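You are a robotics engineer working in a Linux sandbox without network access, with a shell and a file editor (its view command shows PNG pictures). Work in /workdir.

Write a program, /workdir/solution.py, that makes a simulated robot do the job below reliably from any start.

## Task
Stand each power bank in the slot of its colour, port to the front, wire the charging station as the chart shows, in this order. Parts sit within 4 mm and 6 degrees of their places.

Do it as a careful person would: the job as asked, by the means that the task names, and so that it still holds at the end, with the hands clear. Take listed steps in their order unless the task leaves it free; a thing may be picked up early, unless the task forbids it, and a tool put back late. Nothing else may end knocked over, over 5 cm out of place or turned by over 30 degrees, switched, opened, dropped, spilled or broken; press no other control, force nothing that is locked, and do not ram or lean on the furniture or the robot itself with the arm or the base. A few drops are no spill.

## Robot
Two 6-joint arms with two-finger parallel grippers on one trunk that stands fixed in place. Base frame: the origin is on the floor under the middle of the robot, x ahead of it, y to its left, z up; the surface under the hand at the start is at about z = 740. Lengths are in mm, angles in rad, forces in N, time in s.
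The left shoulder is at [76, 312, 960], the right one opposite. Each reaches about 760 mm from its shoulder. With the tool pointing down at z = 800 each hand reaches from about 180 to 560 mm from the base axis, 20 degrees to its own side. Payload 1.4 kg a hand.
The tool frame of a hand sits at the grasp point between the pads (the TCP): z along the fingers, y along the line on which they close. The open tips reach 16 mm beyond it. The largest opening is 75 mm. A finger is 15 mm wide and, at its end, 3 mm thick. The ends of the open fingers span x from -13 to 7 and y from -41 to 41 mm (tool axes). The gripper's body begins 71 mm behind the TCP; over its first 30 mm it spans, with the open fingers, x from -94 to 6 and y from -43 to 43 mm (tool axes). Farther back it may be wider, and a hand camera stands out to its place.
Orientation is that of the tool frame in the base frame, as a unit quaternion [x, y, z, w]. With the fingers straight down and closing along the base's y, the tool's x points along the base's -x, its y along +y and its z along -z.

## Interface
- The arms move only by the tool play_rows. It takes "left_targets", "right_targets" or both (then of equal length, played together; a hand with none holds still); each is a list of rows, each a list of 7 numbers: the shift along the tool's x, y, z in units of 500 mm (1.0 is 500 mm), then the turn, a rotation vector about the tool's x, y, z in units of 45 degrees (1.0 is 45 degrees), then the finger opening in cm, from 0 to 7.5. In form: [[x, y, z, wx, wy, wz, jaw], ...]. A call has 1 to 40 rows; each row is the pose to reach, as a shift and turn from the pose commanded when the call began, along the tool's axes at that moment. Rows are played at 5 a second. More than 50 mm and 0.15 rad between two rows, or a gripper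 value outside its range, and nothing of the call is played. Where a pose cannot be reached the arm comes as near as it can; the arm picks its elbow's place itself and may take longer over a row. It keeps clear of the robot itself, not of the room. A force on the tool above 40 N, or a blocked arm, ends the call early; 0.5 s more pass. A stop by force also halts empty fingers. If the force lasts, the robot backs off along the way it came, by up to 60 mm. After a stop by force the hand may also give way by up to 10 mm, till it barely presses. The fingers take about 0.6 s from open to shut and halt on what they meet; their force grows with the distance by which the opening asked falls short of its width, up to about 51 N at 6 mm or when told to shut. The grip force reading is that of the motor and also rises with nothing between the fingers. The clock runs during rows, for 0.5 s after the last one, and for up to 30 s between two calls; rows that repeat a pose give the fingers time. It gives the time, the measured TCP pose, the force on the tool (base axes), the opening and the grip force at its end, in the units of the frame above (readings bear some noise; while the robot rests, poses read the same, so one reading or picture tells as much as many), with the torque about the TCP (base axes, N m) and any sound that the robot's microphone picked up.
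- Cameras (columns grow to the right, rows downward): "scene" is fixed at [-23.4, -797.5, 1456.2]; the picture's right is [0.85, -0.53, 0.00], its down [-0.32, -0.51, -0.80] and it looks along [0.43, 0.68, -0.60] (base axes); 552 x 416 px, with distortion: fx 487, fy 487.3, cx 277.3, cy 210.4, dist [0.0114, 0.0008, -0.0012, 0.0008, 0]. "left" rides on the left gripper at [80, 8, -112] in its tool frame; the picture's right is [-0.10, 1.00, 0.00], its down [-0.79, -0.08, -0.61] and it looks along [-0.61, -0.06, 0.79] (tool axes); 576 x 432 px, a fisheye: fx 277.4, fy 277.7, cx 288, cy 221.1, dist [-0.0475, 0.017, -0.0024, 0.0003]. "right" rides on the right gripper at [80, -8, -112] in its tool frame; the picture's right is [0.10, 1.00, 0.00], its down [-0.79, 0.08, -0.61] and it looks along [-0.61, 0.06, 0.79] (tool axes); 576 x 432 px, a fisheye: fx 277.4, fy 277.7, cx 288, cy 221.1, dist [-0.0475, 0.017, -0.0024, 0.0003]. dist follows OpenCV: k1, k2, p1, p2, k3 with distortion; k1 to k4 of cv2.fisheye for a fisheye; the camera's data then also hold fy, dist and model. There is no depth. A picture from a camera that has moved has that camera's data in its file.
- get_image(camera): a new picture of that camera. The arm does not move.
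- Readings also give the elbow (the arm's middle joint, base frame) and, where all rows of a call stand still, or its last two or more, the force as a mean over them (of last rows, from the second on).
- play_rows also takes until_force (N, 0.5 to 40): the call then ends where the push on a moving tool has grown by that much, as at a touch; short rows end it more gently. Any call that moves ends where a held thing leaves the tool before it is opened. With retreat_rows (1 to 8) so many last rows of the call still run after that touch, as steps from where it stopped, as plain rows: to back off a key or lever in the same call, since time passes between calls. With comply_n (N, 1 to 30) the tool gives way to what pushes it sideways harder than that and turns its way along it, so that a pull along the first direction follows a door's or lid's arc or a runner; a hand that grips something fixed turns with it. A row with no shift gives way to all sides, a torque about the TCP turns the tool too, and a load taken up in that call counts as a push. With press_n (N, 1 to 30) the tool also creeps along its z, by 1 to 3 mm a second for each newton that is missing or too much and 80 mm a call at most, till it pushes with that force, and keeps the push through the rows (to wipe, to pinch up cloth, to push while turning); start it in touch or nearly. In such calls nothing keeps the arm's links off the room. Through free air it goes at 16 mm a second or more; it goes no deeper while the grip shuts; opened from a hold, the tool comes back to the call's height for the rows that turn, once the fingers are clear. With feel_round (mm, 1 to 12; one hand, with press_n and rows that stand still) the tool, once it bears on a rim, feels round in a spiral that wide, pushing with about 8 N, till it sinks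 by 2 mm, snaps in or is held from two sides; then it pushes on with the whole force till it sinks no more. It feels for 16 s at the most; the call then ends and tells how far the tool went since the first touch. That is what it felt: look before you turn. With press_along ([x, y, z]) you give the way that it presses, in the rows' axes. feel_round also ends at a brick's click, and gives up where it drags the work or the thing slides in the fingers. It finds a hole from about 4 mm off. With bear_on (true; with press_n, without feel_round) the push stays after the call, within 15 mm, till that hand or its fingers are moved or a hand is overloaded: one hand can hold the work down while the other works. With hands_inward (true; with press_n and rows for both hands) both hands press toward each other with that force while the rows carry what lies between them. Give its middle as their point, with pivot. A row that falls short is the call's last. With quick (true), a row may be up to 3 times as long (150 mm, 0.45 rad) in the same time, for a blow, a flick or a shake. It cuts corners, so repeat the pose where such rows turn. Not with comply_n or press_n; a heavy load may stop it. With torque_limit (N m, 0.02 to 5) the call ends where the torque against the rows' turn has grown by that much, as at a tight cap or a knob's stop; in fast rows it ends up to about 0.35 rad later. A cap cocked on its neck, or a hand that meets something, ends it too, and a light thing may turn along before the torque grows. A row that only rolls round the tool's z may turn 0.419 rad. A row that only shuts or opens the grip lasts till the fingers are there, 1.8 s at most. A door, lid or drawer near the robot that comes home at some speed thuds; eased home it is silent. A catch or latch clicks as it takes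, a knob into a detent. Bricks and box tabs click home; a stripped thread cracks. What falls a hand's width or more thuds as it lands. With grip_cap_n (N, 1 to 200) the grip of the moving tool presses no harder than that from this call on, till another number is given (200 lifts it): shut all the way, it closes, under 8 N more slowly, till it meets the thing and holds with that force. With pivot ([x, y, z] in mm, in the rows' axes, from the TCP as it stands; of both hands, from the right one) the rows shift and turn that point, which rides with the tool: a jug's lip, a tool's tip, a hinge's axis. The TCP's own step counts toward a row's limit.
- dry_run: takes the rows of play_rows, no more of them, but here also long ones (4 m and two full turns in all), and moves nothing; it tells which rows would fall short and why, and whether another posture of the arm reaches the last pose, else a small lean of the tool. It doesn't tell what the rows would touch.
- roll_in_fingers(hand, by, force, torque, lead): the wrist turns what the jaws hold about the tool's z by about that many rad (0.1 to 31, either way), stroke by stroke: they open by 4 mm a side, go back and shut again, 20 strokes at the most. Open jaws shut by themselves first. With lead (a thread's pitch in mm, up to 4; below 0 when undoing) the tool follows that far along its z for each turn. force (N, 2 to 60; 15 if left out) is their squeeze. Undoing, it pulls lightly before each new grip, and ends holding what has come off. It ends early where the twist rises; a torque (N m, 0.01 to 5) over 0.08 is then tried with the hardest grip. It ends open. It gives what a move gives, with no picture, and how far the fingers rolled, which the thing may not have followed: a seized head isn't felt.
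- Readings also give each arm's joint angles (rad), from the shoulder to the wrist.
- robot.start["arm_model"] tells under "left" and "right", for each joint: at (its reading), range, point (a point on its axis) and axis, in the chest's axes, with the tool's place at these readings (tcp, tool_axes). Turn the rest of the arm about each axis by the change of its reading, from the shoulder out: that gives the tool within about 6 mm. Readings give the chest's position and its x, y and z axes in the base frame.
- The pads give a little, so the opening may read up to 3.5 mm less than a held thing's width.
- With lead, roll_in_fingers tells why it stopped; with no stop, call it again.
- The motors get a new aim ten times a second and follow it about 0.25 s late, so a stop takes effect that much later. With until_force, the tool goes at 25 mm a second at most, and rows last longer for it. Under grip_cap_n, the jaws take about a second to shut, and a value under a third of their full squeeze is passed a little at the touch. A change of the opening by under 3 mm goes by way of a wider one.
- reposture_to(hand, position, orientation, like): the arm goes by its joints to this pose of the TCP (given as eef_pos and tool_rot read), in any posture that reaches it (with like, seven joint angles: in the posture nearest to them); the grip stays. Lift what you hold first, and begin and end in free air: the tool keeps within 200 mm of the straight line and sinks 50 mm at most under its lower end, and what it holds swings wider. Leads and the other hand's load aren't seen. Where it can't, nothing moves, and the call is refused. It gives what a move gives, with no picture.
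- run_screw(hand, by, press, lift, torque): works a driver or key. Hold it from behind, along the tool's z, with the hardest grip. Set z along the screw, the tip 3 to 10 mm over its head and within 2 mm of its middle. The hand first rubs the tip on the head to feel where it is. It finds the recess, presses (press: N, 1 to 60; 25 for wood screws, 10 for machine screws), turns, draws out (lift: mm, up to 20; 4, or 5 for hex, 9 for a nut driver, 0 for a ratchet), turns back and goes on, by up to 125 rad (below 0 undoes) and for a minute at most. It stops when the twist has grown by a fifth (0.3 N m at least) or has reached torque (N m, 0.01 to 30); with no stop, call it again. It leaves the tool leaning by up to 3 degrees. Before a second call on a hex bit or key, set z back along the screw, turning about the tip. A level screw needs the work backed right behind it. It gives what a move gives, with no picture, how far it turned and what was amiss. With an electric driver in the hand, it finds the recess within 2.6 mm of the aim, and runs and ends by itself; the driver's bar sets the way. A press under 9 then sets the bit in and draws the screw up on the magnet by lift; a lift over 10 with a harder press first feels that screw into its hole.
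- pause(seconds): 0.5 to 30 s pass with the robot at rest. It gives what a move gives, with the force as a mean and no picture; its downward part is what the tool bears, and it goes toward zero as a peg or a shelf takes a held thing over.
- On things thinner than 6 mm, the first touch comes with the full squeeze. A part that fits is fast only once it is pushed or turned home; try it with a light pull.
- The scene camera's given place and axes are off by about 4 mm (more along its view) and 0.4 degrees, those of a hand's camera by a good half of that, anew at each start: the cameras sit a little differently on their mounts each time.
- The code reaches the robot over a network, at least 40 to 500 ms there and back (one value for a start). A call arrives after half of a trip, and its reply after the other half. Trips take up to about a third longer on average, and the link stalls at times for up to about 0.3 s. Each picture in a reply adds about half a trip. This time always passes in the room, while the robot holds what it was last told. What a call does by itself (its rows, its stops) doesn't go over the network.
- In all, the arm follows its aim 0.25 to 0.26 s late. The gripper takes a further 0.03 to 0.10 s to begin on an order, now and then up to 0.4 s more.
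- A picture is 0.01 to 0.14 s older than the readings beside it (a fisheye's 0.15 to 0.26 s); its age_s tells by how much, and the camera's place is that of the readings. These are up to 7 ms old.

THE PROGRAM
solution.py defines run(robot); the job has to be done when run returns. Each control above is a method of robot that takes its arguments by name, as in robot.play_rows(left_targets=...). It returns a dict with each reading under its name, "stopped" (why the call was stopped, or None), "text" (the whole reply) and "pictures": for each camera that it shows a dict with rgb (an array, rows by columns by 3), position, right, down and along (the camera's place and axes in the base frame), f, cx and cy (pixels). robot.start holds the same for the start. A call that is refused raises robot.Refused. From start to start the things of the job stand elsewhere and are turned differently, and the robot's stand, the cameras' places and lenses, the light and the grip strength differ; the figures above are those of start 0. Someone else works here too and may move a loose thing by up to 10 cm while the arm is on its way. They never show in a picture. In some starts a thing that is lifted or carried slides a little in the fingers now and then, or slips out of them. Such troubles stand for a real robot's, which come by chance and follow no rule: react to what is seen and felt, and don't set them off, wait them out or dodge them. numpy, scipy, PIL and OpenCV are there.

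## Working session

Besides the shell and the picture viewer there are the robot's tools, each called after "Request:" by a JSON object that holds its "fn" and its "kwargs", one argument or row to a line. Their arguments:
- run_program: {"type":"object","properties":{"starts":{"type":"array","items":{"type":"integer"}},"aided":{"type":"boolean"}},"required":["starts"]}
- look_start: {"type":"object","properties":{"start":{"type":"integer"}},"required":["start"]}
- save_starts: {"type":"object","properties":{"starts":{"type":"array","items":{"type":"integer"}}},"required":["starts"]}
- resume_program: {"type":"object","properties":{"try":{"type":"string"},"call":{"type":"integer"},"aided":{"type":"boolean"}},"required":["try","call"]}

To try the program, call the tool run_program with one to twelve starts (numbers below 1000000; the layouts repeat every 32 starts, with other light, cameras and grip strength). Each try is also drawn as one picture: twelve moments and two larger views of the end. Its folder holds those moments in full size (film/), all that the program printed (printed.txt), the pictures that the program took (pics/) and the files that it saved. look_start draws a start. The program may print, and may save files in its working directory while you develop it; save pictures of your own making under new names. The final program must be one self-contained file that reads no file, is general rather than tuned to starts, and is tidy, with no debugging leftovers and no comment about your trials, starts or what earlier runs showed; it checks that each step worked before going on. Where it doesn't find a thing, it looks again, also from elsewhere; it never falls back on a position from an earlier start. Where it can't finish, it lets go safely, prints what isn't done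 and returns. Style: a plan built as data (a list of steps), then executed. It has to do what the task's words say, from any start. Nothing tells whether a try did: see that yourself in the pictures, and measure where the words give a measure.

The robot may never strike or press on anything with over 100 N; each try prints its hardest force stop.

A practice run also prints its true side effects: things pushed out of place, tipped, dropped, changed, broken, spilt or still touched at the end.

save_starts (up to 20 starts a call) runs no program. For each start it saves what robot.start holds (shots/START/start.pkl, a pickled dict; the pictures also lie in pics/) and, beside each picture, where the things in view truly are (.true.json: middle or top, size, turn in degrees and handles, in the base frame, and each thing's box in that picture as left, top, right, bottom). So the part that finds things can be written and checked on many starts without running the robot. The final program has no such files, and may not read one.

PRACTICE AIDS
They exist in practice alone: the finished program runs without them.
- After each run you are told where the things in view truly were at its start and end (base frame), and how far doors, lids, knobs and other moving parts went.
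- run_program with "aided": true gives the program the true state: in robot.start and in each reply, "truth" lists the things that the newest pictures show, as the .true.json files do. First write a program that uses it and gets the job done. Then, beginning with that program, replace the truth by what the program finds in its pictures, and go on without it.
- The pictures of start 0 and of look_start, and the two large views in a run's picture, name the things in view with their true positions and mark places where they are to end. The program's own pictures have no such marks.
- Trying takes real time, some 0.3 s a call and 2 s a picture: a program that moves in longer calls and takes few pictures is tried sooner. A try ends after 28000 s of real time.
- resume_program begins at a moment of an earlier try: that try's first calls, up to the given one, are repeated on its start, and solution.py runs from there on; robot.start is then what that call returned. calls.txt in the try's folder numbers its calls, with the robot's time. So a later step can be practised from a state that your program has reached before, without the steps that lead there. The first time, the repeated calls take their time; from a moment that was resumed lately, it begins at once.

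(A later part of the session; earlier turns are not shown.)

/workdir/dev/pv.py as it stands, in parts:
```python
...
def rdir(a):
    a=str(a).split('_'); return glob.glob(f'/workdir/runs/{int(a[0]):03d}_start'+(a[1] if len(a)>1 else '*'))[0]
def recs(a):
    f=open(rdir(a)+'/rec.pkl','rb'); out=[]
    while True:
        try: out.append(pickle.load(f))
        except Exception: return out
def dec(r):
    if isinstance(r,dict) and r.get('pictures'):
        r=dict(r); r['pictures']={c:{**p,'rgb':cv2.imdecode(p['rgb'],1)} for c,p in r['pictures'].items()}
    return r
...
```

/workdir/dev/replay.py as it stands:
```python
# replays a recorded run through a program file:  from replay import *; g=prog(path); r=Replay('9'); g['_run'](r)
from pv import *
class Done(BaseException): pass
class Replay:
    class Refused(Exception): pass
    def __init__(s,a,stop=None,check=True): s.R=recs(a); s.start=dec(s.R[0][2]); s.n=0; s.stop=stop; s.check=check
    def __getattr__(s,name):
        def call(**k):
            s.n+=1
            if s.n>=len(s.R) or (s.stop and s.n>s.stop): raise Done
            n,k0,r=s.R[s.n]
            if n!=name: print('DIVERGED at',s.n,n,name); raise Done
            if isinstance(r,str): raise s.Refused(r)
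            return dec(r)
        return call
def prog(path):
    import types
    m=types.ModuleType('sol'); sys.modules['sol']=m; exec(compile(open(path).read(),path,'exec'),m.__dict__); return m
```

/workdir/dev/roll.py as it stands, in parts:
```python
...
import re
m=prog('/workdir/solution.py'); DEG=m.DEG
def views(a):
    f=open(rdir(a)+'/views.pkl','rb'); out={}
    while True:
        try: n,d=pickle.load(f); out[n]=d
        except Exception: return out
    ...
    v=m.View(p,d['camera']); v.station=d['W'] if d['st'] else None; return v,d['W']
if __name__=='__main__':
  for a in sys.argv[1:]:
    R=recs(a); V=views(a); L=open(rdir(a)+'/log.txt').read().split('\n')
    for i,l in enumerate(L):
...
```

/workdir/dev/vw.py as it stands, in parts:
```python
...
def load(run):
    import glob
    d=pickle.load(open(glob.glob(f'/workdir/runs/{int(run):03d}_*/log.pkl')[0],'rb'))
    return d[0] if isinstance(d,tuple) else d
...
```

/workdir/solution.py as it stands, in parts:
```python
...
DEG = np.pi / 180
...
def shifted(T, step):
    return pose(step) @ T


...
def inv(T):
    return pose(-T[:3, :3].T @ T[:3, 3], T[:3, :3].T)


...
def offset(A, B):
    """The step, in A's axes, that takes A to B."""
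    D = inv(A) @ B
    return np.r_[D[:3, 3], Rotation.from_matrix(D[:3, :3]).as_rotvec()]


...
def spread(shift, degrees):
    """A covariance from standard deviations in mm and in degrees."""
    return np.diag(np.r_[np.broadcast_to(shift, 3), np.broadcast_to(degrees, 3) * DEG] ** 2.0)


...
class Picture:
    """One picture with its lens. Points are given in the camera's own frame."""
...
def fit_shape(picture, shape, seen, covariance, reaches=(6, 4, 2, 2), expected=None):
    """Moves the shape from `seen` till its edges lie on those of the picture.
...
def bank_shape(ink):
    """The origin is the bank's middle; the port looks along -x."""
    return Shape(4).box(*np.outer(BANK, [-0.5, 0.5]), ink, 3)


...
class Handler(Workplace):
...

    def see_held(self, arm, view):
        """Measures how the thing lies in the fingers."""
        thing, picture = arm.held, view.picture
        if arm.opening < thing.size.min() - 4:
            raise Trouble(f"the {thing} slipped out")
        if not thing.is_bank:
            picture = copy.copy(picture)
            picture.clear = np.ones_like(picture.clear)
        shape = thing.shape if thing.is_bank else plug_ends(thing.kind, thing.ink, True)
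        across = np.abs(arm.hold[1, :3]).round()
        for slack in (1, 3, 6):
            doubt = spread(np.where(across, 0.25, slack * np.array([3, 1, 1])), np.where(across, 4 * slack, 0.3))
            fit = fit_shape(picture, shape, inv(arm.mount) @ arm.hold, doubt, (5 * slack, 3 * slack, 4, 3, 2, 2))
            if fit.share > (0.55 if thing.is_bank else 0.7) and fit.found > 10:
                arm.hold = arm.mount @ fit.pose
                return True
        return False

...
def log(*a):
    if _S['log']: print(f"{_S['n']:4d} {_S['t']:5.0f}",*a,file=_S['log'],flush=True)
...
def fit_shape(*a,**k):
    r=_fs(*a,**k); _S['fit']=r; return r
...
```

View /workdir/v/a.png

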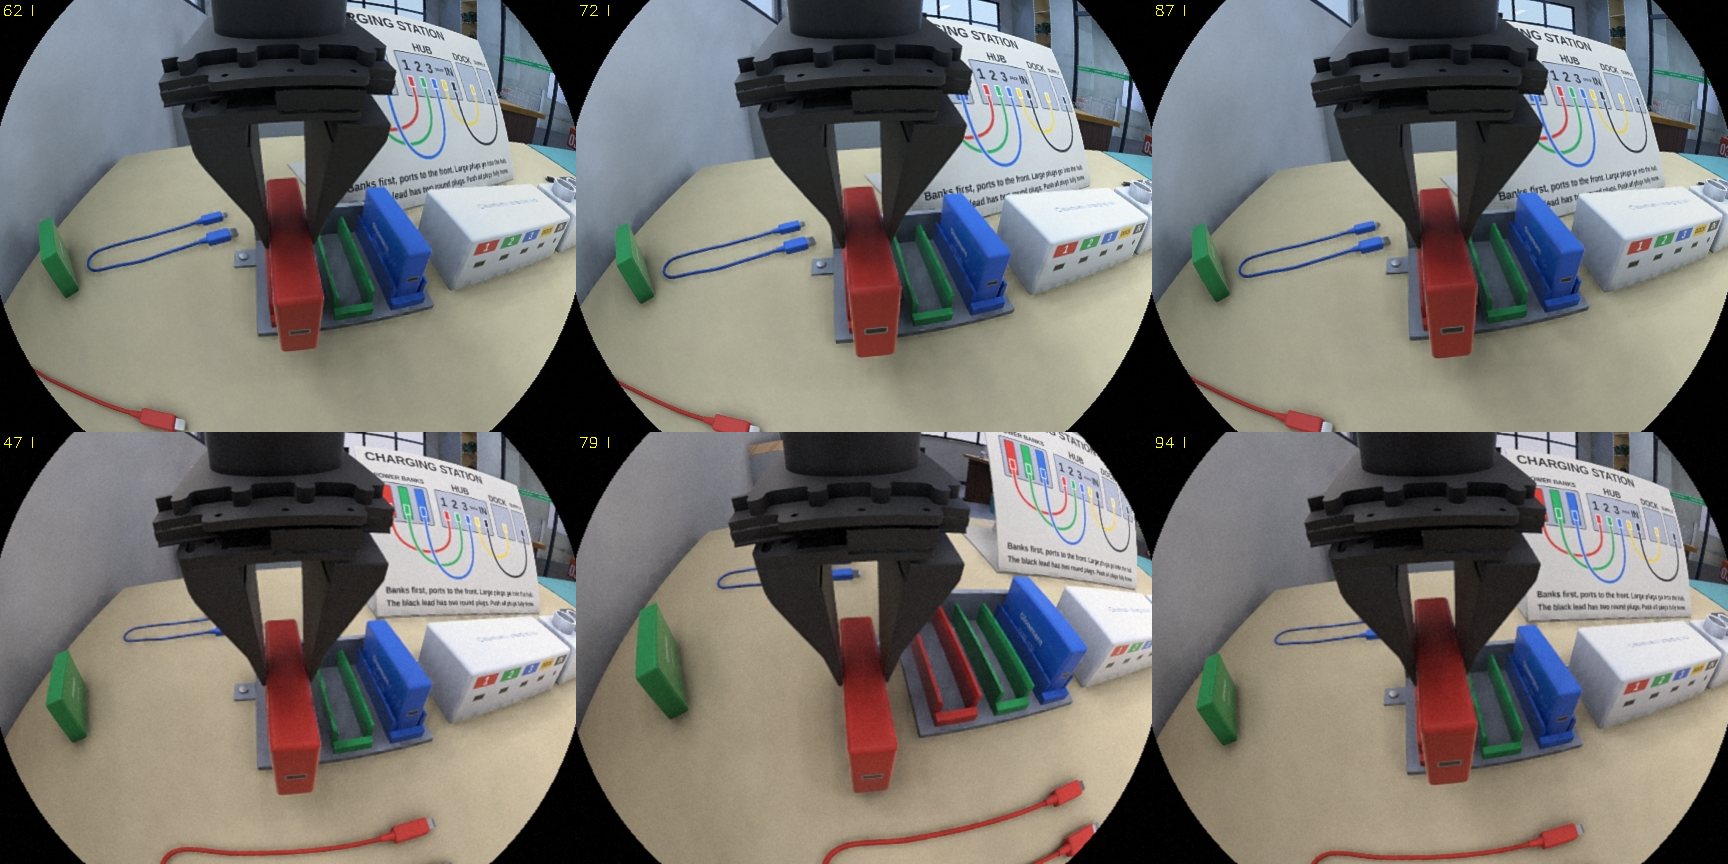

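```bash
cd /workdir && cat src/20_picture.py src/30_shape.py
```

```text
# ---------------------------------------------------------------- pictures

INKS = ["red", "green", "blue", "yellow", "dark", "pale", "metal"]
LEAST_STEP = np.array([0.06, 0.04, 0.05, 0.07, 0.07, 0.03, 0.06])   # of an edge, for each ink


def ink_maps(rgb):
    """How strongly each pixel shows each ink; the last axis follows INKS."""
    r, g, b = rgb[..., 0], rgb[..., 1], rgb[..., 2]
    total = r + g + b + 30
    shade = 0.3 * np.log(total)
    return np.stack([(r - np.maximum(g, b)) / total, (g - np.maximum(r, b)) / total,
                     (b - np.maximum(r, g)) / total, (np.minimum(r, g) - b) / total,
                     -shade, (b - r) / total, shade + 2 * (b - r) / total], -1)


class Picture:
    """One picture with its lens. Points are given in the camera's own frame."""

    def __init__(self, shot):
        self.rgb = np.asarray(shot["rgb"], np.float32)
        self.size = np.array(self.rgb.shape[1::-1])
        self.focal = np.array([shot["f"], shot.get("fy", shot["f"])])
        self.middle = np.array([shot["cx"], shot["cy"]])
        self.k = np.array(shot.get("dist", np.zeros(5)), float)
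        self.fisheye = shot.get("model") == "fisheye"
        axes = Rotation.from_matrix(np.c_[shot["right"], shot["down"], shot["along"]])
        self.camera = pose(shot["position"], axes.as_matrix())
        self.inks = ink_maps(cv2.GaussianBlur(self.rgb, (0, 0), 0.6))
        self.clear = np.ones(self.rgb.shape[:2], np.uint8)
        if self.fisheye:
            v, u = np.indices(self.clear.shape)
            self.clear[np.hypot(u - self.middle[0], v - self.middle[1]) > 1.03 * self.focal[0]] = 0

    def project(self, points):
        x, y, z = np.moveaxis(np.asarray(points, float), -1, 0)
        if self.fisheye:
            r = np.hypot(x, y) + 1e-9
            t = np.minimum(np.arctan2(r, z), 1.9)
            gain = t * np.polyval(np.r_[self.k[3::-1], 1], t * t) / r
            return np.stack([x * gain, y * gain], -1) * self.focal + self.middle
        x, y = np.clip(np.array([x, y]) / np.maximum(z, 1e-3), -1.5, 1.5)
        k1, k2, p1, p2, k3 = self.k
        r2 = x * x + y * y
        gain = 1 + r2 * (k1 + r2 * (k2 + r2 * k3))
        return np.stack([x * gain + 2 * p1 * x * y + p2 * (r2 + 2 * x * x),
                         y * gain + 2 * p2 * x * y + p1 * (r2 + 2 * y * y)], -1) * self.focal + self.middle

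    def rays(self, pixels):
        u = (np.reshape(pixels, (-1, 2)) - self.middle) / self.focal
        if not self.fisheye:
            u = cv2.undistortPoints(u[:, None], np.eye(3), self.k)[:, 0]
            return unit(np.c_[u, np.ones(len(u))])
        t = d = np.hypot(*u.T) + 1e-9
        for _ in range(8):
            t = d / np.polyval(np.r_[self.k[3::-1], 1], t * t)
        return np.c_[u * (np.sin(t) / d)[:, None], np.cos(t)]

    def cover(self, points, margin=3):
        """Marks the outline of these points as hidden."""
        hull = cv2.convexHull(np.round(self.project(points)).astype(np.int32))
        cv2.fillConvexPoly(self.clear, hull, 0)
        if margin:
            cv2.polylines(self.clear, [hull], True, 0, 2 * margin)

    def without(self, hidden):
        """The same picture with more of it hidden."""
        other = copy.copy(self)
        other.clear = self.clear * ~hidden
        return other

    def nearest(self, layer, pixels):
        u = np.clip(np.round(pixels).astype(int), 0, self.size - 1)
        return layer[u[..., 1], u[..., 0]]

    def shows(self, pixels):
        inside = ((pixels > 1) & (pixels < self.size - 2)).all(-1)
        return inside & (self.nearest(self.clear, pixels) > 0)

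    def colours(self, pixels):
        return cv2.remap(self.rgb, pixels.astype(np.float32), None, cv2.INTER_LINEAR,
                         borderMode=cv2.BORDER_REPLICATE)


# ---------------------------------------------------------------- shapes and their fit to a picture

class Shape:
    """A rigid thing made of boxes and flat marks, with sample points along its edges.

    A sample holds: a point, the edge's direction, the two normals that meet there, the
    rounding (below zero on the rim of a mark), its ink, its weight and its box's number.
    """

    def __init__(self, pitch):
        self.pitch = pitch
        self.boxes = np.zeros((0, 2, 3))
        self.box_inks = np.zeros(0, int)
        self.samples = np.zeros((0, 16))

    def edge(self, a, b, first, second, rounding, ink, weight=1.0, box=0, pitch=None):
        a, b = np.array([a, b], float)
        count = max(1, int(round(np.linalg.norm(b - a) / (pitch or self.pitch))))
        points = a + np.outer((np.arange(count) + 0.5) / count, b - a)
        rest = np.r_[unit(b - a), first, second, rounding, INKS.index(ink), weight, box]
        self.samples = np.r_[self.samples, np.c_[points, np.tile(rest, (count, 1))]]

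    def box(self, xs, ys, zs, ink, rounding=0.0, weight=1.0, pitch=None):
        ends = np.sort(np.array([xs, ys, zs], float), 1).T
        middle, half = ends.mean(0), (ends[1] - ends[0]) / 2 - rounding
        E = np.eye(3)
        for i in range(3) if weight else ():
            for s, t in grid([-1, 1], [-1, 1]):
                first, second = s * E[i - 1], t * E[i - 2]
                centre = middle + (first + second) * half
                self.edge(centre - E[i] * half, centre + E[i] * half, first, second,
                          rounding, ink, weight, len(self.boxes), pitch)
        self.boxes = np.r_[self.boxes, [ends]]
        self.box_inks = np.r_[self.box_inks, INKS.index(ink)]
        return self

    def mark(self, centre, width, height, ink, disc=False, weight=1.0, pitch=None):
        """A flat mark on the face of the latest box that looks along -x."""
        if disc:
            turn = np.arange(9) * np.pi / 4
            rim = 1.08 * np.c_[np.cos(turn), np.sin(turn)]
        else:
            rim = np.array([[1, 1], [-1, 1], [-1, -1], [1, -1], [1, 1]])
        rim = centre + np.c_[np.zeros(len(rim)), rim * [width / 2, height / 2]]
        for a, b in zip(rim, rim[1:]):
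            outward = unit(np.cross(b - a, [1, 0, 0]))
            trim = 0 if disc else 0.7 * unit(b - a)
            self.edge(a + trim, b - trim, [-1, 0, 0], outward, -1, ink, weight, len(self.boxes) - 1, pitch)
        return self

    def rim(self, corners, normal, outward, ink):
        """A line of edges in the plane with this normal, with the ink ending toward `outward`."""
        corners = np.array(corners, float)
        for a, b in zip(corners, corners[1:]):
            across = unit(np.cross(b - a, normal))
            self.edge(a, b, unit(EYE - a), across * np.sign(across @ outward), -1, ink, 1, 0,
                      min(self.pitch, np.linalg.norm(b - a) / 3))
        return self

    def hits(self, eye, points):
        """Where the rays through the points enter each box (1 is the point itself)."""
        step = points - eye
        t = (self.boxes - eye) / np.where(np.abs(step) < 1e-9, 1e-9, step)[:, None, None]
        near, far = t.min(2).max(-1), t.max(2).min(-1)
        return np.where((near < far) & (near > 0), near, np.inf)

    def outline(self, eye):
        """The samples seen from `eye`: their numbers, points and outward directions."""
        S = self.samples
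        core, along, first, second, rounding = S[:, :3], S[:, 3:6], S[:, 6:9], S[:, 9:12], S[:, 12]
        view = unit(eye - core)
        a, b = (view * first).sum(1), (view * second).sum(1)
        flat = rounding < 0
        ids = np.flatnonzero(np.where(flat, a > 0.3, a * b < 0))
        out = unit(np.cross(along[ids], view[ids]))
        out *= np.sign((out * (first + second)[ids]).sum(1))[:, None]
        out[flat[ids]] = second[ids][flat[ids]]
        points = core[ids] + out * np.maximum(rounding[ids], 0)[:, None]
        t = self.hits(eye, points + out)
        t[np.arange(len(ids)), S[ids, 15].astype(int)] = np.inf
        nearest = t.min(1)
        alike = np.isfinite(nearest) & (self.box_inks[t.argmin(1)] == S[ids, 13]) & ~flat[ids]
        keep = (nearest > 0.995) & ~alike
        return ids[keep], points[keep], out[keep]


@dataclass
class Fit:
    """Where a shape lies in a camera's frame, and how well its edges were found."""
    pose: np.ndarray
    information: np.ndarray = field(default_factory=lambda: np.zeros((6, 6)))
    found: float = 0.0
    share: float = 0.0


def edge_points(picture, shape, seen):
    """The shape's visible samples with their pixels and outward normals in the picture."""
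    ids, points, out = shape.outline(inv(seen)[:3, 3])
    pixels = picture.project(apply(seen, points))
    along = unit(picture.project(apply(seen, points + 0.2 * shape.samples[ids, 3:6])) - pixels)
    normals = along[:, ::-1] * [1, -1]
    outward = picture.project(apply(seen, points + 0.2 * out)) - pixels
    normals *= np.sign((normals * outward).sum(1))[:, None]
    keep = picture.shows(pixels - 2 * normals) & picture.shows(pixels + 2 * normals)
    return ids[keep], points[keep], pixels[keep], normals[keep]


def find_edges(picture, inks, pixels, normals, reach):
    """How far along each normal its ink ends, and how clearly (0 to 1)."""
    steps = np.arange(-reach - 2, reach + 2.1, 0.5)
    track = pixels[:, None] + normals[:, None] * steps[:, None]
    rgb = picture.colours(track)
    rows = np.arange(len(pixels))
    ink = ink_maps(rgb)[rows, :, inks]
    drop = (ink[:, :-8] + ink[:, 2:-6] - ink[:, 6:-2] - ink[:, 8:]) / 2 / LEAST_STEP[inks, None]
    drop *= picture.shows(track)[:, 4:-4]
    best = (drop * np.exp(-0.5 * (steps[4:-4] / reach) ** 2)).argmax(1)
    window = rgb[rows[:, None], best[:, None] + np.arange(9)]
    change = window[:, 0] - window[:, -1]
    part = ((window - window[:, -1:]) * change[:, None]).sum(2) / ((change ** 2).sum(1)[:, None] + 1)
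    shift = steps[best] + 0.5 * (np.clip(part, 0, 1).sum(1) - 0.5)
    return shift, np.clip(drop[rows, best] - 0.6, 0, 1)


def fit_shape(picture, shape, seen, covariance, reaches=(6, 4, 2, 2), expected=None):
    """Moves the shape from `seen` till its edges lie on those of the picture.

    `covariance`, in the shape's own axes, tells how far it may stray from `expected`.
    """
    expected = seen if expected is None else expected
    prior = np.linalg.inv(covariance)
    fit = Fit(seen)
    for reach in reaches:
        ids, points, pixels, normals = edge_points(picture, shape, seen)
        if len(ids) < 6:
            return Fit(seen)
        shift, clarity = find_edges(picture, shape.samples[ids, 13].astype(int), pixels, normals, reach)
        goal = (pixels * normals).sum(1) + shift
        weight = clarity * shape.samples[ids, 14]
        local = apply(seen, points)
        across = (picture.project(local) * normals).sum(1)
        slope = np.stack([(picture.project(local + 0.01 * e) * normals).sum(1) - across
                          for e in seen[:3, :3].T], 1) / 0.01
        J = np.c_[slope, np.cross(points, slope)]
        for scale in (0.6 * reach, 0.4 * reach, 0.3 * reach):
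            miss = goal - (picture.project(apply(seen, points)) * normals).sum(1)
            W = weight / (1 + (miss / scale) ** 2) ** 2 / max(1.0, 0.5 * reach) ** 2
            information = J.T @ (J * W[:, None])
            pull = J.T @ (W * miss) + prior @ offset(seen, expected)
            seen = seen @ nudge(np.linalg.solve(information + prior, pull))
        good = (clarity > 0.3) / (1 + (miss / 0.9) ** 4)
        fit = Fit(seen, information, good.sum(), np.average(good, weights=shape.samples[ids, 14]))
    return fit


def best_swing(picture, shape, seen, reach, rolls=(0,)):
    """Turns the camera, by up to `reach` pixels and by each roll, to where the edges match best."""
    layers = cv2.GaussianBlur(picture.inks, (0, 0), 1.2) / LEAST_STEP
    ids, points, pixels, normals = edge_points(picture, shape, seen)
    if len(ids) < 6:
        return seen
    pick = np.linspace(0, len(ids) - 1, min(len(ids), 300)).astype(int)
    inks, normals = shape.samples[ids[pick], 13].astype(int), normals[pick]
    weight, local = shape.samples[ids[pick], 14], apply(seen, points[pick])
    steps = np.arange(-reach, reach + 1, 2.5) / picture.focal[0]
    turns = Rotation.from_rotvec(grid(steps, steps, np.array(rolls) * DEG)).as_matrix()
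    moved = picture.project(local @ turns.transpose(0, 2, 1))
    sides = [np.clip(np.round(moved + s * normals).astype(int), 0, picture.size - 1) for s in (-2, 2)]
    inner, outer = (layers[u[..., 1], u[..., 0], inks] for u in sides)
    score = (np.clip(inner - outer, -0.5, 1.5) * picture.shows(moved)) @ weight
    return pose(axes=turns[score.argmax()]) @ seen
```

```bash
cd /workdir && ls dev; cat > dev/hb.py <<'E'
# held banks: compare fits
from replay import *
import re
m=prog('/workdir/solution.py'); globals().update({k:v for k,v in m.__dict__.items() if not k.startswith('__') and k not in('run',)})
def views(a):
    f=open(rdir(a)+'/views.pkl','rb'); out={}
    while True:
        try: n,d=pickle.load(f); out[n]=d
        except Exception: return out
def cases(runs,bank=True):
    for d in sorted(sum([glob.glob(f'/workdir/runs/{r:03d}_start*') for r in runs],[])):
        a=d.split('/')[-1].replace('start',''); R=recs(a); V=views(a)
        for l in open(d+'/log.txt'):
            if ' see_held ' in l:
                n=int(l.split()[0]); v=V.get(n)
                if v and v['held'] and (v['held'][0]=='bank')==bank:
                    p=Picture(dec(R[n][2])['pictures'][v['hand']]); p.clear=np.unpackbits(v['clear']).reshape(p.clear.shape)
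                    yield a,n,v,p,l
if __name__=='__main__':
  for a,n,v,p,l in cases([19,20,21,22,23,25]):
    shape=bank_shape(v['held'][1]); mount=inv(v['tool'])@v['camera']; hold=v['hold']; across=np.abs(hold[1,:3]).round(); res=[]
    for slack,down in ((1,0),(3,0),(6,0),(3,10),(3,20)):
        doubt = spread(np.where(across, 0.25, slack * np.array([3, 3, 3])), np.where(across, 4 * slack, 0.3))
        fit=fit_shape(p,shape,inv(mount)@shifted(hold,[0,0,down]),doubt,(5*slack,3*slack,4,3,2,2))
        o=offset(hold,mount@fit.pose); res.append((fit.share,o[0],o[2],o[4]/DEG))
    b=max(res); 
    if b[0]-res[0][0]>0.05 or b[0]<0.75 or np.abs(np.array(b)-res[0])[1:].max()>2: print(a,n,v['held'][1],' | '.join('%.2f %5.1f %5.1f %5.1f'%r for r in res))
    else: print(end='%.2f '%res[0][0])
E
cd dev && python3 hb.py
```

```text
ba.py
ba2.py
ba3.py
cal.py
cal2.py
cam.py
ch.py
ch2.py
ch3.py
ch4.py
cv.py
e1.py
e2.py
e3.py
e4.py
e5.py
ed.py
el.py
fake.py
far.py
fing.py
fr.py
fr2.py
fr3.py
fr4.py
jt.py
lay.py
lg.sh
ov.py
pv.py
reach.py
reach2.py
reach3.py
reach4.py
reach5.py
reach6.py
rec.py
replay.py
roll.py
sc.py
snap.py
st.py
t1.py
t10.py
t11.py
t12.py
t13.py
t14.py
t15.py
t16.py
t17.py
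t18.py
t19.py
t2.py
t21.py
t22.py
t23.py
t3.py
t4.py
t5.py
t6.py
t7.py
t8.py
t9.py
top.py
views.py
vw.py
x1.py
x2.py
x20.py
x21.py
x23.py
x3.py
x4.py
xlib.py
0.92 0.98 0.95 019_33 70 blue 0.63   0.6   0.5  -0.8 | 0.63   0.6   0.5  -0.8 | 0.63   0.6   0.6  -0.8 | 0.65   0.7   0.4  -1.0 | 0.65   0.7   0.3  -1.1
019_33 89 red 0.69  -3.3   3.1  -0.0 | 0.70  -3.5   3.3   0.1 | 0.70  -3.5   3.3   0.2 | 0.69  -3.4   3.2   0.1 | 0.52  -1.8  -1.1  -3.3
019_33 105 red 0.65   1.0   0.3   0.2 | 0.65   1.0   0.3   0.2 | 0.65   1.0   0.3   0.2 | 0.65   1.0   0.3   0.2 | 0.26  11.1  -0.0   0.0
0.96 0.77 019_36 24 blue 0.80   0.4  -0.0   0.7 | 0.91  -3.0   0.7  -0.8 | 0.91  -3.0   0.8  -0.7 | 0.91  -2.8   0.5  -0.4 | 0.81  -0.9  -3.3   3.1
0.97 0.98 019_36 79 blue 0.56   0.0   0.9   1.3 | 0.56  -2.8   1.8   0.5 | 0.52  -2.7   1.8   0.6 | 0.63  -0.0   1.0   1.4 | 0.42  -9.0  -6.8  14.5
0.74 019_36 127 red 0.60   0.0   0.1   0.1 | 0.58   0.0   0.1   0.1 | 0.92   0.0   0.1   0.1 | 0.60   0.1   0.0   0.1 | 0.87   3.9   0.0   0.0
0.98 019_36 157 red 0.62  -1.0   1.3   0.4 | 0.60  -1.1   1.5   0.6 | 0.59  -1.3   1.7   0.7 | 0.60  -1.1   1.4   0.5 | 0.62  -1.0   1.3   0.3
019_39 24 blue 0.72   0.5   0.3  -0.8 | 0.71   0.7   0.2  -0.9 | 0.71   0.6   0.3  -0.8 | 0.69   0.9  -0.0  -1.1 | 0.66   2.7  -1.7  -2.8
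0.98 019_39 57 blue 0.30  -0.0   0.2   2.2 | 0.37  -0.0   2.3   8.5 | 0.37  -1.1   2.6   9.3 | 0.38   8.2   0.6   9.1 | 0.40  16.4  -1.1   9.1
019_39 75 blue 0.65  -1.4   0.4  -0.3 | 0.65  -1.5   0.5  -0.2 | 0.65  -1.5   0.5  -0.2 | 0.65  -1.4   0.4  -0.4 | 0.57  -0.3  -1.7   1.9
019_39 102 blue 0.66  -0.8   0.4  -0.1 | 0.68  -1.0   0.5   0.0 | 0.68  -1.0   0.5   0.0 | 0.65  -0.6   0.2  -0.3 | 0.64   1.8  -2.2  -2.9
019_39 119 red 0.73  -1.9  -4.0  -2.5 | 0.72  -1.8  -4.3  -2.8 | 0.72  -1.8  -4.3  -2.8 | 0.69  -1.7  -4.5  -2.8 | 0.57  -0.1  -7.9  -1.4
019_39 134 red 0.44  -0.1   0.0   0.1 | 0.44  -0.1   0.0   0.0 | 0.92  -0.1  -0.0  -0.0 | 0.39  -0.1   0.0   0.0 | 0.89   4.8  -0.0  -0.0
019_39 149 red 0.34   0.0   1.0   2.8 | 0.35  -0.4   1.4   3.8 | 0.35  -3.2   1.7   3.9 | 0.36   7.5   0.6   3.9 | 0.37  15.3  -0.2   4.2
019_39 164 red 0.65  -1.6   1.7  -0.6 | 0.66  -2.2   2.2  -0.2 | 0.47  -8.8   3.8  -3.8 | 0.66  -2.0   2.0  -0.4 | 0.39  -6.4  -7.2  12.0
019_39 187 red 0.64   1.6   1.0   3.8 | 0.64   1.5   1.2   4.1 | 0.64   1.5   1.2   4.1 | 0.65   1.6   1.1   4.0 | 0.61   3.7  -3.9  -2.5
0.94 0.99 0.97 019_42 73 blue 0.69   0.2   1.0   0.3 | 0.69   0.2   1.1   0.3 | 0.69   0.2   1.1   0.4 | 0.69   0.2   1.0   0.2 | 0.67   0.3   0.9   0.1
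019_42 92 red 0.74   0.1  -1.0   1.5 | 0.78   0.9   1.0  -1.4 | 0.76   1.0   1.0  -1.3 | 0.74   0.3  -1.5   2.0 | 0.73   0.4  -1.7   2.1
019_42 107 red 0.76   1.3   0.2   0.3 | 0.75   1.5   0.2   0.3 | 0.75   1.6   0.1   0.3 | 0.70   2.4   0.0   0.1 | 0.85   7.7  -0.0   0.0
0.99 0.74 020_36 26 blue 0.64   1.9  -0.7   0.8 | 0.55  -1.6   0.4  -0.4 | 0.63 -10.8   2.6  -4.6 | 0.65  -8.1  -1.6   2.8 | 0.65  -8.0  -2.0   2.9
0.83 0.82 020_37 26 blue 0.68   0.8   0.3  -0.4 | 0.71   0.8   0.3  -0.5 | 0.72   0.8   0.3  -0.5 | 0.68   0.8   0.2  -0.6 | 0.60   1.7  -1.4   1.9
020_37 45 red 0.76  -1.7   2.2   0.6 | 0.85  -1.3   1.9   0.3 | 0.83  -1.4   1.9   0.3 | 0.84  -1.3   1.8   0.3 | 0.52  -2.4 -16.6   3.3
0.76 020_39 26 blue 0.66   0.1   0.7  -0.4 | 0.67  -0.3   0.8  -0.2 | 0.68  -0.8   0.7  -0.7 | 0.67   1.0   0.4  -0.4 | 0.38  -1.1 -15.2   5.0
020_39 48 red 0.70  -1.2   1.2  -0.2 | 0.74  -1.6   1.5  -0.0 | 0.74  -1.6   1.5   0.0 | 0.70  -1.2   1.3  -0.1 | 0.37  -1.7 -16.7   2.0
020_39 67 green 0.65  -3.5   2.2  -0.9 | 0.70  -4.4   2.9  -0.5 | 0.57 -10.2   4.4  -3.3 | 0.55  -7.1  -1.2   5.8 | 0.57  -7.0  -1.5   5.9
020_51 26 blue 0.64   1.8  -1.6   0.2 | 0.67   2.1  -1.8   0.2 | 0.70   2.1  -1.9   0.1 | 0.70   2.5  -2.2  -0.1 | 0.33  -2.7 -14.6  12.2
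020_51 47 red 0.77  -3.9   3.6  -0.4 | 0.83  -5.1   4.4  -0.0 | 0.84  -5.3   4.5  -0.0 | 0.82  -4.5   4.0  -0.2 | 0.56  -6.3 -10.7   1.4
020_51 68 green 0.46  -0.9   1.5  -0.3 | 0.54  -5.2   4.8   1.3 | 0.60 -11.3   6.4  -1.8 | 0.63  -9.3   2.9   4.7 | 0.65  -9.0   2.3   6.0
020_55 26 blue 0.50   0.1  -0.5  -0.0 | 0.50   0.1  -0.5  -0.0 | 0.50   0.1  -0.5  -0.0 | 0.50   0.3  -0.6  -0.1 | 0.52   0.3  -0.7  -0.2
0.97 0.94 020_55 79 green 0.63   0.5   0.5  -0.4 | 0.64   0.5   0.5  -0.4 | 0.62   0.3   0.7  -0.2 | 0.61   0.3   0.7  -0.1 | 0.61   0.8   0.3  -0.5
0.74 020_60 45 red 0.73   0.5   1.0   0.4 | 0.79   2.1   2.1  -0.1 | 0.77   2.1   2.1  -0.0 | 0.72   0.8   1.2   0.3 | 0.73   0.5   1.0   0.5
0.77 020_60 77 green 0.69  -1.7   1.4   1.0 | 0.70  -1.9   1.6   1.3 | 0.70  -1.9   1.7   1.3 | 0.69  -1.8   1.4   0.9 | 0.51  -0.6  -1.0   4.9
0.90 0.98 021_1 59 blue 0.72  -3.1   2.6  -0.1 | 0.71  -3.2   2.8   0.1 | 0.72  -3.2   2.8   0.1 | 0.72  -3.2   2.7   0.0 | 0.72  -3.2   2.7  -0.1
0.90 021_1 106 red 0.62  -0.0   0.9   0.0 | 0.62  -0.1   1.0   0.1 | 0.61  -0.1   1.0   0.1 | 0.62  -0.0   0.9  -0.0 | 0.61   0.0   0.8  -0.1
0.85 0.97 0.98 0.83 0.98 0.98 0.86 021_10 99 red 0.23   1.0  -0.0   0.0 | 0.23   3.7  -0.0   0.0 | 1.00   7.8   0.1   0.0 | 0.99   7.7   0.0   0.0 | 1.00   7.8  -0.0   0.0
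0.99 021_10 128 red 0.72  -0.7   1.4   1.0 | 0.71  -0.7   1.5   1.1 | 0.71  -0.7   1.6   1.2 | 0.71  -0.7   1.5   1.2 | 0.72  -0.7   1.4   1.1
0.92 0.98 0.95 0.99 021_3 52 blue 0.87  -1.1  -0.8  -0.3 | 0.87  -1.1  -0.9  -0.2 | 0.87  -1.1  -0.9  -0.3 | 0.87  -1.1  -1.0  -0.3 | 0.92  -0.1  -2.4  -2.0
021_3 65 blue 0.57  -2.2   1.6   0.3 | 0.62  -2.4   1.9   0.6 | 0.61  -2.4   1.9   0.7 | 0.58  -2.3   1.8   0.5 | 0.58  -1.2  -1.5  -4.1
0.90 021_3 114 red 0.70  -0.1   0.4  -0.3 | 0.71  -0.1   0.4  -0.2 | 0.72  -0.1   0.4  -0.2 | 0.68  -0.0   0.2  -0.4 | 0.68   0.0   0.1  -0.5
0.96 1.00 021_3 186 green 0.73  -0.3   1.1   0.4 | 0.71  -0.3   1.2   0.4 | 0.72  -0.3   1.2   0.4 | 0.73  -0.3   1.2   0.4 | 0.73  -0.3   1.1   0.4
0.83 021_5 52 blue 0.60   0.2   0.7  -0.7 | 0.61   0.2   0.8  -0.7 | 0.61   0.2   0.8  -0.7 | 0.60   0.2   0.6  -0.8 | 0.61   0.3   0.6  -0.8
0.80 0.97 021_5 133 red 0.74  -0.3   0.6  -0.3 | 0.73  -0.3   0.6  -0.3 | 0.73  -0.3   0.6  -0.3 | 0.74  -0.3   0.6  -0.3 | 0.74  -0.3   0.5  -0.3
0.92 021_5 178 green 0.65  -0.5   0.1  -0.1 | 0.65  -0.5   0.1  -0.1 | 0.65  -0.5   0.1  -0.1 | 0.63  -0.5   0.1  -0.1 | 0.89  -4.0  -0.0  -0.0
0.99 0.75 0.91 021_6 54 blue 0.64  -0.1  -2.4  -1.6 | 0.67  -0.1  -2.6  -1.7 | 0.66  -0.1  -2.6  -1.8 | 0.66   0.0  -2.8  -1.9 | 0.66   0.1  -2.8  -1.9
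021_6 89 red 0.58   0.7  -0.4  -0.4 | 0.60   0.7  -0.4  -0.4 | 0.59   0.7  -0.3  -0.4 | 0.60   0.7  -0.4  -0.4 | 0.55   0.4  -0.3  -0.3
0.96 021_6 119 red 0.75  -0.9   0.6   0.4 | 0.74  -0.9   0.7   0.5 | 0.74  -0.9   0.6   0.4 | 0.74  -0.9   0.5   0.4 | 0.75  -0.8   0.4   0.3
021_6 149 green 0.57   0.6  -0.0  -0.0 | 0.57   0.6  -0.0  -0.0 | 0.92   0.6   0.0   0.0 | 0.57   0.6  -0.0  -0.1 | 0.89   4.2   0.0   0.0
021_6 165 green 0.79   4.5  -1.3   0.4 | 0.80   5.4  -1.8   1.1 | 0.82   9.6  -3.7  -5.0 | 0.78  10.0  -8.3  -5.2 | 0.79  10.0  -8.5  -5.2
0.79 021_9 39 blue 0.53  -1.7   0.7  -5.0 | 0.53  -1.2   1.1  -5.4 | 0.53  -1.1   1.2  -5.5 | 0.54  -2.6  -0.0  -4.4 | 0.53 -17.8 -15.1  11.9
0.82 0.87 021_9 144 red 0.62   0.3   0.3   0.4 | 0.63   0.3   0.3   0.5 | 0.63   0.3   0.3   0.5 | 0.62   0.3   0.2   0.4 | 0.62   0.4   0.1   0.3
021_9 177 green 0.42   0.0   0.2  -0.2 | 0.42   0.1   0.2  -0.2 | 0.93   0.3   0.1  -0.1 | 0.91  -2.0  -0.1   0.0 | 0.91  -2.8  -0.1   0.1
0.98 021_9 205 green 0.71  -0.6   1.3   1.2 | 0.71  -0.8   1.7   1.7 | 0.71  -0.8   1.7   1.7 | 0.70  -0.8   1.6   1.6 | 0.65   0.4  -0.9   5.4
022_36 26 blue 0.66   0.1  -0.6  -0.2 | 0.66   0.1  -0.6  -0.2 | 0.65 -13.1   2.3  -7.1 | 0.66   0.2  -0.7  -0.2 | 0.56  -9.9  -1.9   1.7
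0.87 0.84 022_37 26 blue 0.75   0.4  -0.1   0.1 | 0.73   0.4  -0.1   0.0 | 0.75   0.5  -0.1   0.1 | 0.74   0.5  -0.1   0.1 | 0.71   1.6  -2.6   3.1
0.86 022_37 69 green 0.71  -0.3  -0.1  -0.6 | 0.75  -0.6  -0.7  -0.0 | 0.76  -0.6  -0.7  -0.0 | 0.80  -1.9  -1.5   0.3 | 0.84  -2.3  -1.7   0.4
0.82 022_4 26 blue 0.81  -1.2   1.7   0.9 | 0.81  -4.0   2.7  -0.0 | 0.78  -4.1   2.6  -0.3 | 0.80  -1.3   1.9   1.0 | 0.63  -9.9  -5.6  12.5
022_4 53 blue 0.72  -0.4   0.5  -1.5 | 0.72  -0.3   0.5  -1.5 | 0.48 -13.4   1.6  -5.6 | 0.73  -0.3   0.4  -1.6 | 0.70   0.3  -0.7  -0.0
0.89 0.93 022_51 26 blue 0.22   0.1  -0.2  -0.7 | 0.50   0.0 -11.4  -1.0 | 0.48   0.1 -11.4  -1.0 | 0.49   0.4 -11.6  -1.0 | 0.53   1.0 -12.3  -1.6
022_51 39 blue 0.55  -0.2  -1.1  -1.2 | 0.86  -0.2 -12.0  -1.9 | 0.86  -0.1 -12.0  -2.0 | 0.86  -0.2 -12.0  -2.0 | 0.86  -0.2 -12.1  -2.1
022_51 52 blue 0.51  -0.1  -0.2   0.3 | 0.54  -0.1   0.1   0.8 | 0.53  -0.1   0.1   0.8 | 0.53   0.0  -0.2   0.4 | 0.55   1.5  -3.4   3.3
0.84 022_51 92 green 0.51  -4.4   3.4   3.6 | 0.54  -8.3   8.6   0.1 | 0.53  -8.5   8.7   0.1 | 0.45 -11.7   5.3   6.9 | 0.45  -6.8 -11.0  -0.0
022_55 26 blue 0.51  -0.1  -0.2  -0.2 | 0.51  -0.2  -0.2  -0.2 | 0.51  -0.2  -0.2  -0.2 | 0.51   0.0  -0.3  -0.2 | 0.50   0.2  -0.5  -0.4
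0.93 0.98 022_55 81 green 0.58   0.2   1.2   0.4 | 0.57   0.1   1.4   0.5 | 0.57   0.0   1.4   0.6 | 0.58   0.8   0.7  -0.1 | 0.53   1.1  -0.2   1.6
022_60 26 blue 0.64  -1.3   1.0  -0.7 | 0.72  -1.3   1.2  -0.5 | 0.67  -1.6   1.3  -0.5 | 0.66   0.6   0.5  -0.1 | 0.31  -1.2 -21.9   6.6
022_60 45 red 0.72   0.3   0.8   0.3 | 0.78   1.2   1.3   0.1 | 0.78   1.3   1.3   0.1 | 0.73   0.5   0.8   0.3 | 0.73   0.4   0.7   0.4
0.83 022_60 77 green 0.66  -1.5   0.5   0.2 | 0.65  -1.6   0.5   0.2 | 0.65  -1.6   0.5   0.2 | 0.66  -1.5   0.4   0.1 | 0.56  -0.9  -1.0   0.9
0.84 023_19 47 red 0.77  -2.0   2.2  -0.7 | 0.80  -4.1   3.1  -0.8 | 0.81  -4.1   3.1  -0.8 | 0.81  -4.0   3.0  -0.9 | 0.78  -3.7   2.1  -0.2
023_19 68 green 0.48  -4.2  -0.8  -3.0 | 0.49  -6.9   7.1   0.8 | 0.51  -7.0   7.3   1.0 | 0.47  -5.0   2.8  -5.0 | 0.55  -4.1  -2.2  -5.0
023_37 40 blue 0.70   1.1  -0.2  -0.3 | 0.69   1.2  -0.3  -0.4 | 0.69   2.4  -0.7  -0.0 | 0.74   3.6  -1.1   0.3 | 0.67   1.9  -1.9   1.3
023_37 63 red 0.72   0.2   0.9  -0.3 | 0.72   0.2   1.0  -0.2 | 0.73   0.1   1.0  -0.1 | 0.72   0.3   0.7  -0.4 | 0.74   0.4   0.6  -0.6
0.84 0.77 023_4 26 blue 0.72  -1.1   1.2   0.0 | 0.75  -3.2   2.0  -0.3 | 0.72  -3.2   2.0  -0.2 | 0.75  -3.2   2.0  -0.3 | 0.70  -2.8   1.3   0.2
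0.77 023_4 66 green 0.67  -0.9  -5.4   0.4 | 0.67  -0.6  -5.7   0.1 | 0.82  -0.1  -6.2  -0.3 | 0.66  -0.4  -6.0  -0.1 | 0.66  -0.2  -6.1  -0.2
023_51 26 blue 0.75   0.6   0.0  -0.2 | 0.73  -0.2   0.1  -0.8 | 0.73  -0.1   0.1  -0.7 | 0.70   0.3  -0.1  -0.5 | 0.72  -0.6  -2.1   1.5
023_51 47 red 0.83  -0.8   2.5   0.7 | 0.87  -4.2   3.4  -0.6 | 0.87  -4.2   3.5  -0.5 | 0.86  -4.2   3.4  -0.6 | 0.77  -2.5  -0.1   2.2
023_51 70 green 0.70  -1.5  -0.8  -3.3 | 0.62  -2.1  -0.4  -3.2 | 0.58  -4.9   0.0  -5.3 | 0.75  -1.4  -1.0  -3.7 | 0.58  -2.8  -3.1  -0.1
023_55 26 blue 0.62   1.8  -1.1  -0.1 | 0.62   2.0  -3.9  -4.3 | 0.60   2.1  -4.1  -4.6 | 0.61   2.3  -4.3  -4.7 | 0.62   2.0  -4.0  -4.4
023_55 49 red 0.64  -0.3   0.0  -0.3 | 0.63  -0.3   0.0  -0.4 | 0.63  -0.3   0.0  -0.4 | 0.64  -0.2  -0.1  -0.5 | 0.64  -0.2  -0.2  -0.6
0.89 023_55 83 green 0.81  -0.9   0.8  -0.4 | 0.88  -2.5   0.0  -2.2 | 0.91  -2.5  -0.1  -2.4 | 0.85  -1.9  -0.8  -3.2 | 0.85  -1.5  -1.1  -3.5
0.93 023_7 47 red 0.70  -4.0   3.2  -0.4 | 0.71  -4.2   3.5  -0.2 | 0.70  -4.2   3.6  -0.1 | 0.70  -4.1   3.4  -0.2 | 0.68  -3.2   0.6  -4.3
023_7 70 green 0.70  -0.4  -0.2  -0.8 | 0.69  -0.5  -0.1  -0.7 | 0.69  -0.3  -0.5  -1.3 | 0.68  -0.3  -0.7  -1.4 | 0.52   0.9  -2.6   2.4
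025_111 26 blue 0.62   0.2   0.7  -0.1 | 0.64  -2.9   2.7   0.5 | 0.64  -3.0   2.8   0.7 | 0.64  -2.9   2.6   0.5 | 0.54  -1.7  -0.2   1.6
0.82 0.77 025_140 26 blue 0.72  -0.9  -3.3   0.8 | 0.72  -0.8  -3.6   0.6 | 0.72  -0.8  -3.6   0.6 | 0.70  -0.7  -3.7   0.4 | 0.72  -0.6  -3.9   0.2
025_140 51 red 0.73  -4.2   3.3  -1.0 | 0.72  -4.4   3.5  -0.7 | 0.72  -4.4   3.5  -0.7 | 0.72  -4.4   3.4  -0.9 | 0.72  -4.3   3.3  -1.0
025_140 74 green 0.68  -0.0   1.0   1.2 | 0.68  -0.1   1.2   1.5 | 0.68  -0.1   1.2   1.5 | 0.65   0.0   0.7   0.8 | 0.58   1.4  -3.5  -5.3
0.83 0.89 025_171 62 red 0.55   0.6  -0.2   0.7 | 0.84   0.9 -14.8  -0.5 | 0.84   0.9 -14.9  -0.7 | 0.84   0.9 -14.9  -0.6 | 0.84   1.0 -15.0  -0.8
025_171 67 red 0.60  -0.2   0.8   1.3 | 0.69  -0.8 -10.6   0.4 | 0.90  -2.8 -14.4   6.4 | 0.90  -2.8 -14.4   6.3 | 0.89  -2.7 -14.5   6.2
025_171 72 red 0.60  -0.8  -1.8   0.9 | 0.91  -2.2 -14.6   5.1 | 0.91  -2.2 -14.8   5.0 | 0.92  -2.1 -14.8   5.0 | 0.91  -2.0 -15.0   4.8
025_171 77 red 0.60  -0.0  -2.0   0.3 | 0.87  -1.6 -14.2   5.5 | 0.87  -1.5 -14.3   5.5 | 0.88  -1.5 -14.3   5.4 | 0.88  -1.5 -14.4   5.4
025_171 82 red 0.58  -0.2   2.5   3.4 | 0.88  -2.0 -13.4   7.0 | 0.87  -1.9 -13.5   6.9 | 0.88  -1.9 -13.6   6.8 | 0.87  -1.8 -13.9   6.6
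025_171 87 red 0.55   0.2  -0.3   1.7 | 0.90  -1.2 -15.6   4.5 | 0.91  -1.1 -15.7   4.4 | 0.91  -1.1 -15.8   4.4 | 0.91  -1.0 -15.9   4.2
0.84 0.84 0.92 0.82 0.80 025_206 26 blue 0.71   0.5  -0.0  -1.0 | 0.73   0.5  -0.1  -1.1 | 0.74   0.5  -0.2  -1.1 | 0.77   0.4   0.0  -1.0 | 0.77   0.6  -0.3  -1.4
0.77 0.77 025_206 82 green 0.70  -0.4   0.3  -0.4 | 0.69  -0.4   0.3  -0.4 | 0.70  -0.4   0.4  -0.4 | 0.69  -0.4   0.3  -0.5 | 0.68  -0.3   0.1  -0.6
025_241 26 blue 0.60  -0.1   0.6  -0.2 | 0.60  -0.2   0.7  -0.1 | 0.60  -0.1   0.6  -0.2 | 0.71   2.4  -0.8  -0.5 | 0.83   4.0  -1.7  -0.6
0.76 0.80 025_274 40 blue 0.71  -0.7   0.9  -0.1 | 0.76  -2.2   1.8   0.1 | 0.76  -2.3   1.9   0.2 | 0.77  -2.1   1.7   0.0 | 0.73  -1.4  -0.1   1.0
0.85 025_274 82 green 0.72  -1.0   0.9   1.2 | 0.72  -1.1   1.1   1.7 | 0.73  -1.1   1.2   1.6 | 0.65  -0.9   0.8   1.2 | 0.64  -0.9   0.6   0.9
025_308 26 blue 0.71   0.4  -0.2  -0.4 | 0.72   0.5  -0.3  -0.6 | 0.72   0.5  -0.4  -0.6 | 0.73   0.6  -0.6  -0.8 | 0.75   0.6  -0.7  -0.9
0.75 025_308 68 green 0.62  -1.2   1.9  -1.4 | 0.61  -2.2   0.8  -3.5 | 0.61  -2.3   0.8  -3.5 | 0.62  -1.8   0.4  -4.0 | 0.64  -1.9   0.4  -3.9
0.80 0.84 0.90 025_341 80 green 0.73   0.2  -0.1  -0.8 | 0.74   0.2  -0.2  -0.9 | 0.73   0.2  -0.2  -0.9 | 0.74   0.3  -0.4  -1.0 | 0.74   0.3  -0.5  -1.2
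0.75 025_374 47 red 0.55   0.1  -0.3  -2.4 | 0.65  -0.4   5.5  -8.1 | 0.84  -2.6 -13.8   0.9 | 0.84  -2.6 -13.8   0.9 | 0.82  -0.9 -14.8   1.0
025_374 52 red 0.63  -0.1   2.5   1.1 | 0.62   0.6  -5.7  -5.9 | 0.75  -4.3 -15.0   7.6 | 0.73  -1.4 -14.0   4.3 | 0.78  -2.3 -16.4   8.0
025_374 57 red 0.64   0.0   0.7   0.2 | 0.69   1.0  -8.7  -6.0 | 0.84  -2.4 -17.1   6.8 | 0.80  -1.1 -15.4   3.4 | 0.86  -2.0 -17.4   6.9
025_374 62 red 0.65  -0.0   1.2   1.2 | 0.64   0.8  -7.8  -6.0 | 0.79  -4.2 -16.2   6.8 | 0.77  -1.5 -15.5   4.1 | 0.84  -2.2 -17.4   7.4
025_374 67 red 0.65  -0.0   0.8   0.9 | 0.64   0.7  -7.5  -6.4 | 0.79  -4.8 -16.2   6.7 | 0.65   0.9  -8.3  -6.4 | 0.84  -2.5 -17.6   7.4
025_374 72 red 0.60  -0.0   0.5   0.3 | 0.64   1.0  -8.5  -6.9 | 0.79  -3.9 -17.1   6.4 | 0.77  -1.3 -16.3   3.6 | 0.87  -2.0 -18.4   6.9
025_374 79 red 0.62   0.1   0.2   0.4 | 0.67   1.3  -9.4  -6.9 | 0.68   1.5 -10.4  -7.0 | 0.68   1.6 -10.5  -7.0 | 0.89  -1.1 -19.3   6.2
0.77 025_374 116 green 0.83   2.7   3.3   0.6 | 0.90   3.4   3.8   0.3 | 0.90   3.4   3.9   0.3 | 0.86   3.2   3.5   0.2 | 0.77   2.7   1.3   3.5
0.77 0.79 0.77 025_408 87 green 0.62  -1.5   0.0   0.1 | 0.62  -1.6   0.0   0.1 | 0.62  -1.6   0.0   0.1 | 0.62  -1.5   0.0   0.1 | 0.03  12.7   0.0   0.0
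025_408 103 green 0.92  -2.9   1.7   1.0 | 0.94  -2.9   1.9   1.0 | 0.94  -2.9   1.9   1.0 | 0.95  -2.9   1.8   1.0 | 0.99  -1.4  -0.5  -2.8
025_408 117 green 0.74  -0.4   0.9   0.4 | 0.74  -0.4   0.9   0.4 | 0.74  -0.4   0.9   0.4 | 0.74  -0.4   0.9   0.4 | 0.73  -0.4   0.9   0.4
0.76 025_441 49 red 0.68  -0.1   0.8   0.8 | 0.66  -0.2   1.0   1.0 | 0.72  -0.0   0.7   0.8 | 0.72  -0.0   0.6   0.6 | 0.70   1.1  -2.6  -3.9
0.76 025_474 26 blue 0.63   0.5   1.0   0.6 | 0.62   0.4   1.1   0.8 | 0.62   0.4   1.1   0.8 | 0.62   0.5   0.9   0.6 | 0.60   1.5  -1.4   2.0
025_474 49 red 0.71  -0.4   1.0  -0.7 | 0.70  -0.5   1.1  -0.6 | 0.71  -0.5   1.1  -0.6 | 0.70  -0.4   1.0  -0.7 | 0.70  -0.4   1.0  -0.8
025_474 70 green 0.70  -0.3   1.1   0.2 | 0.68  -0.4   1.2   0.3 | 0.69  -0.4   1.2   0.3 | 0.70  -0.3   1.0   0.1 | 0.71  -0.2   0.8  -0.1
```

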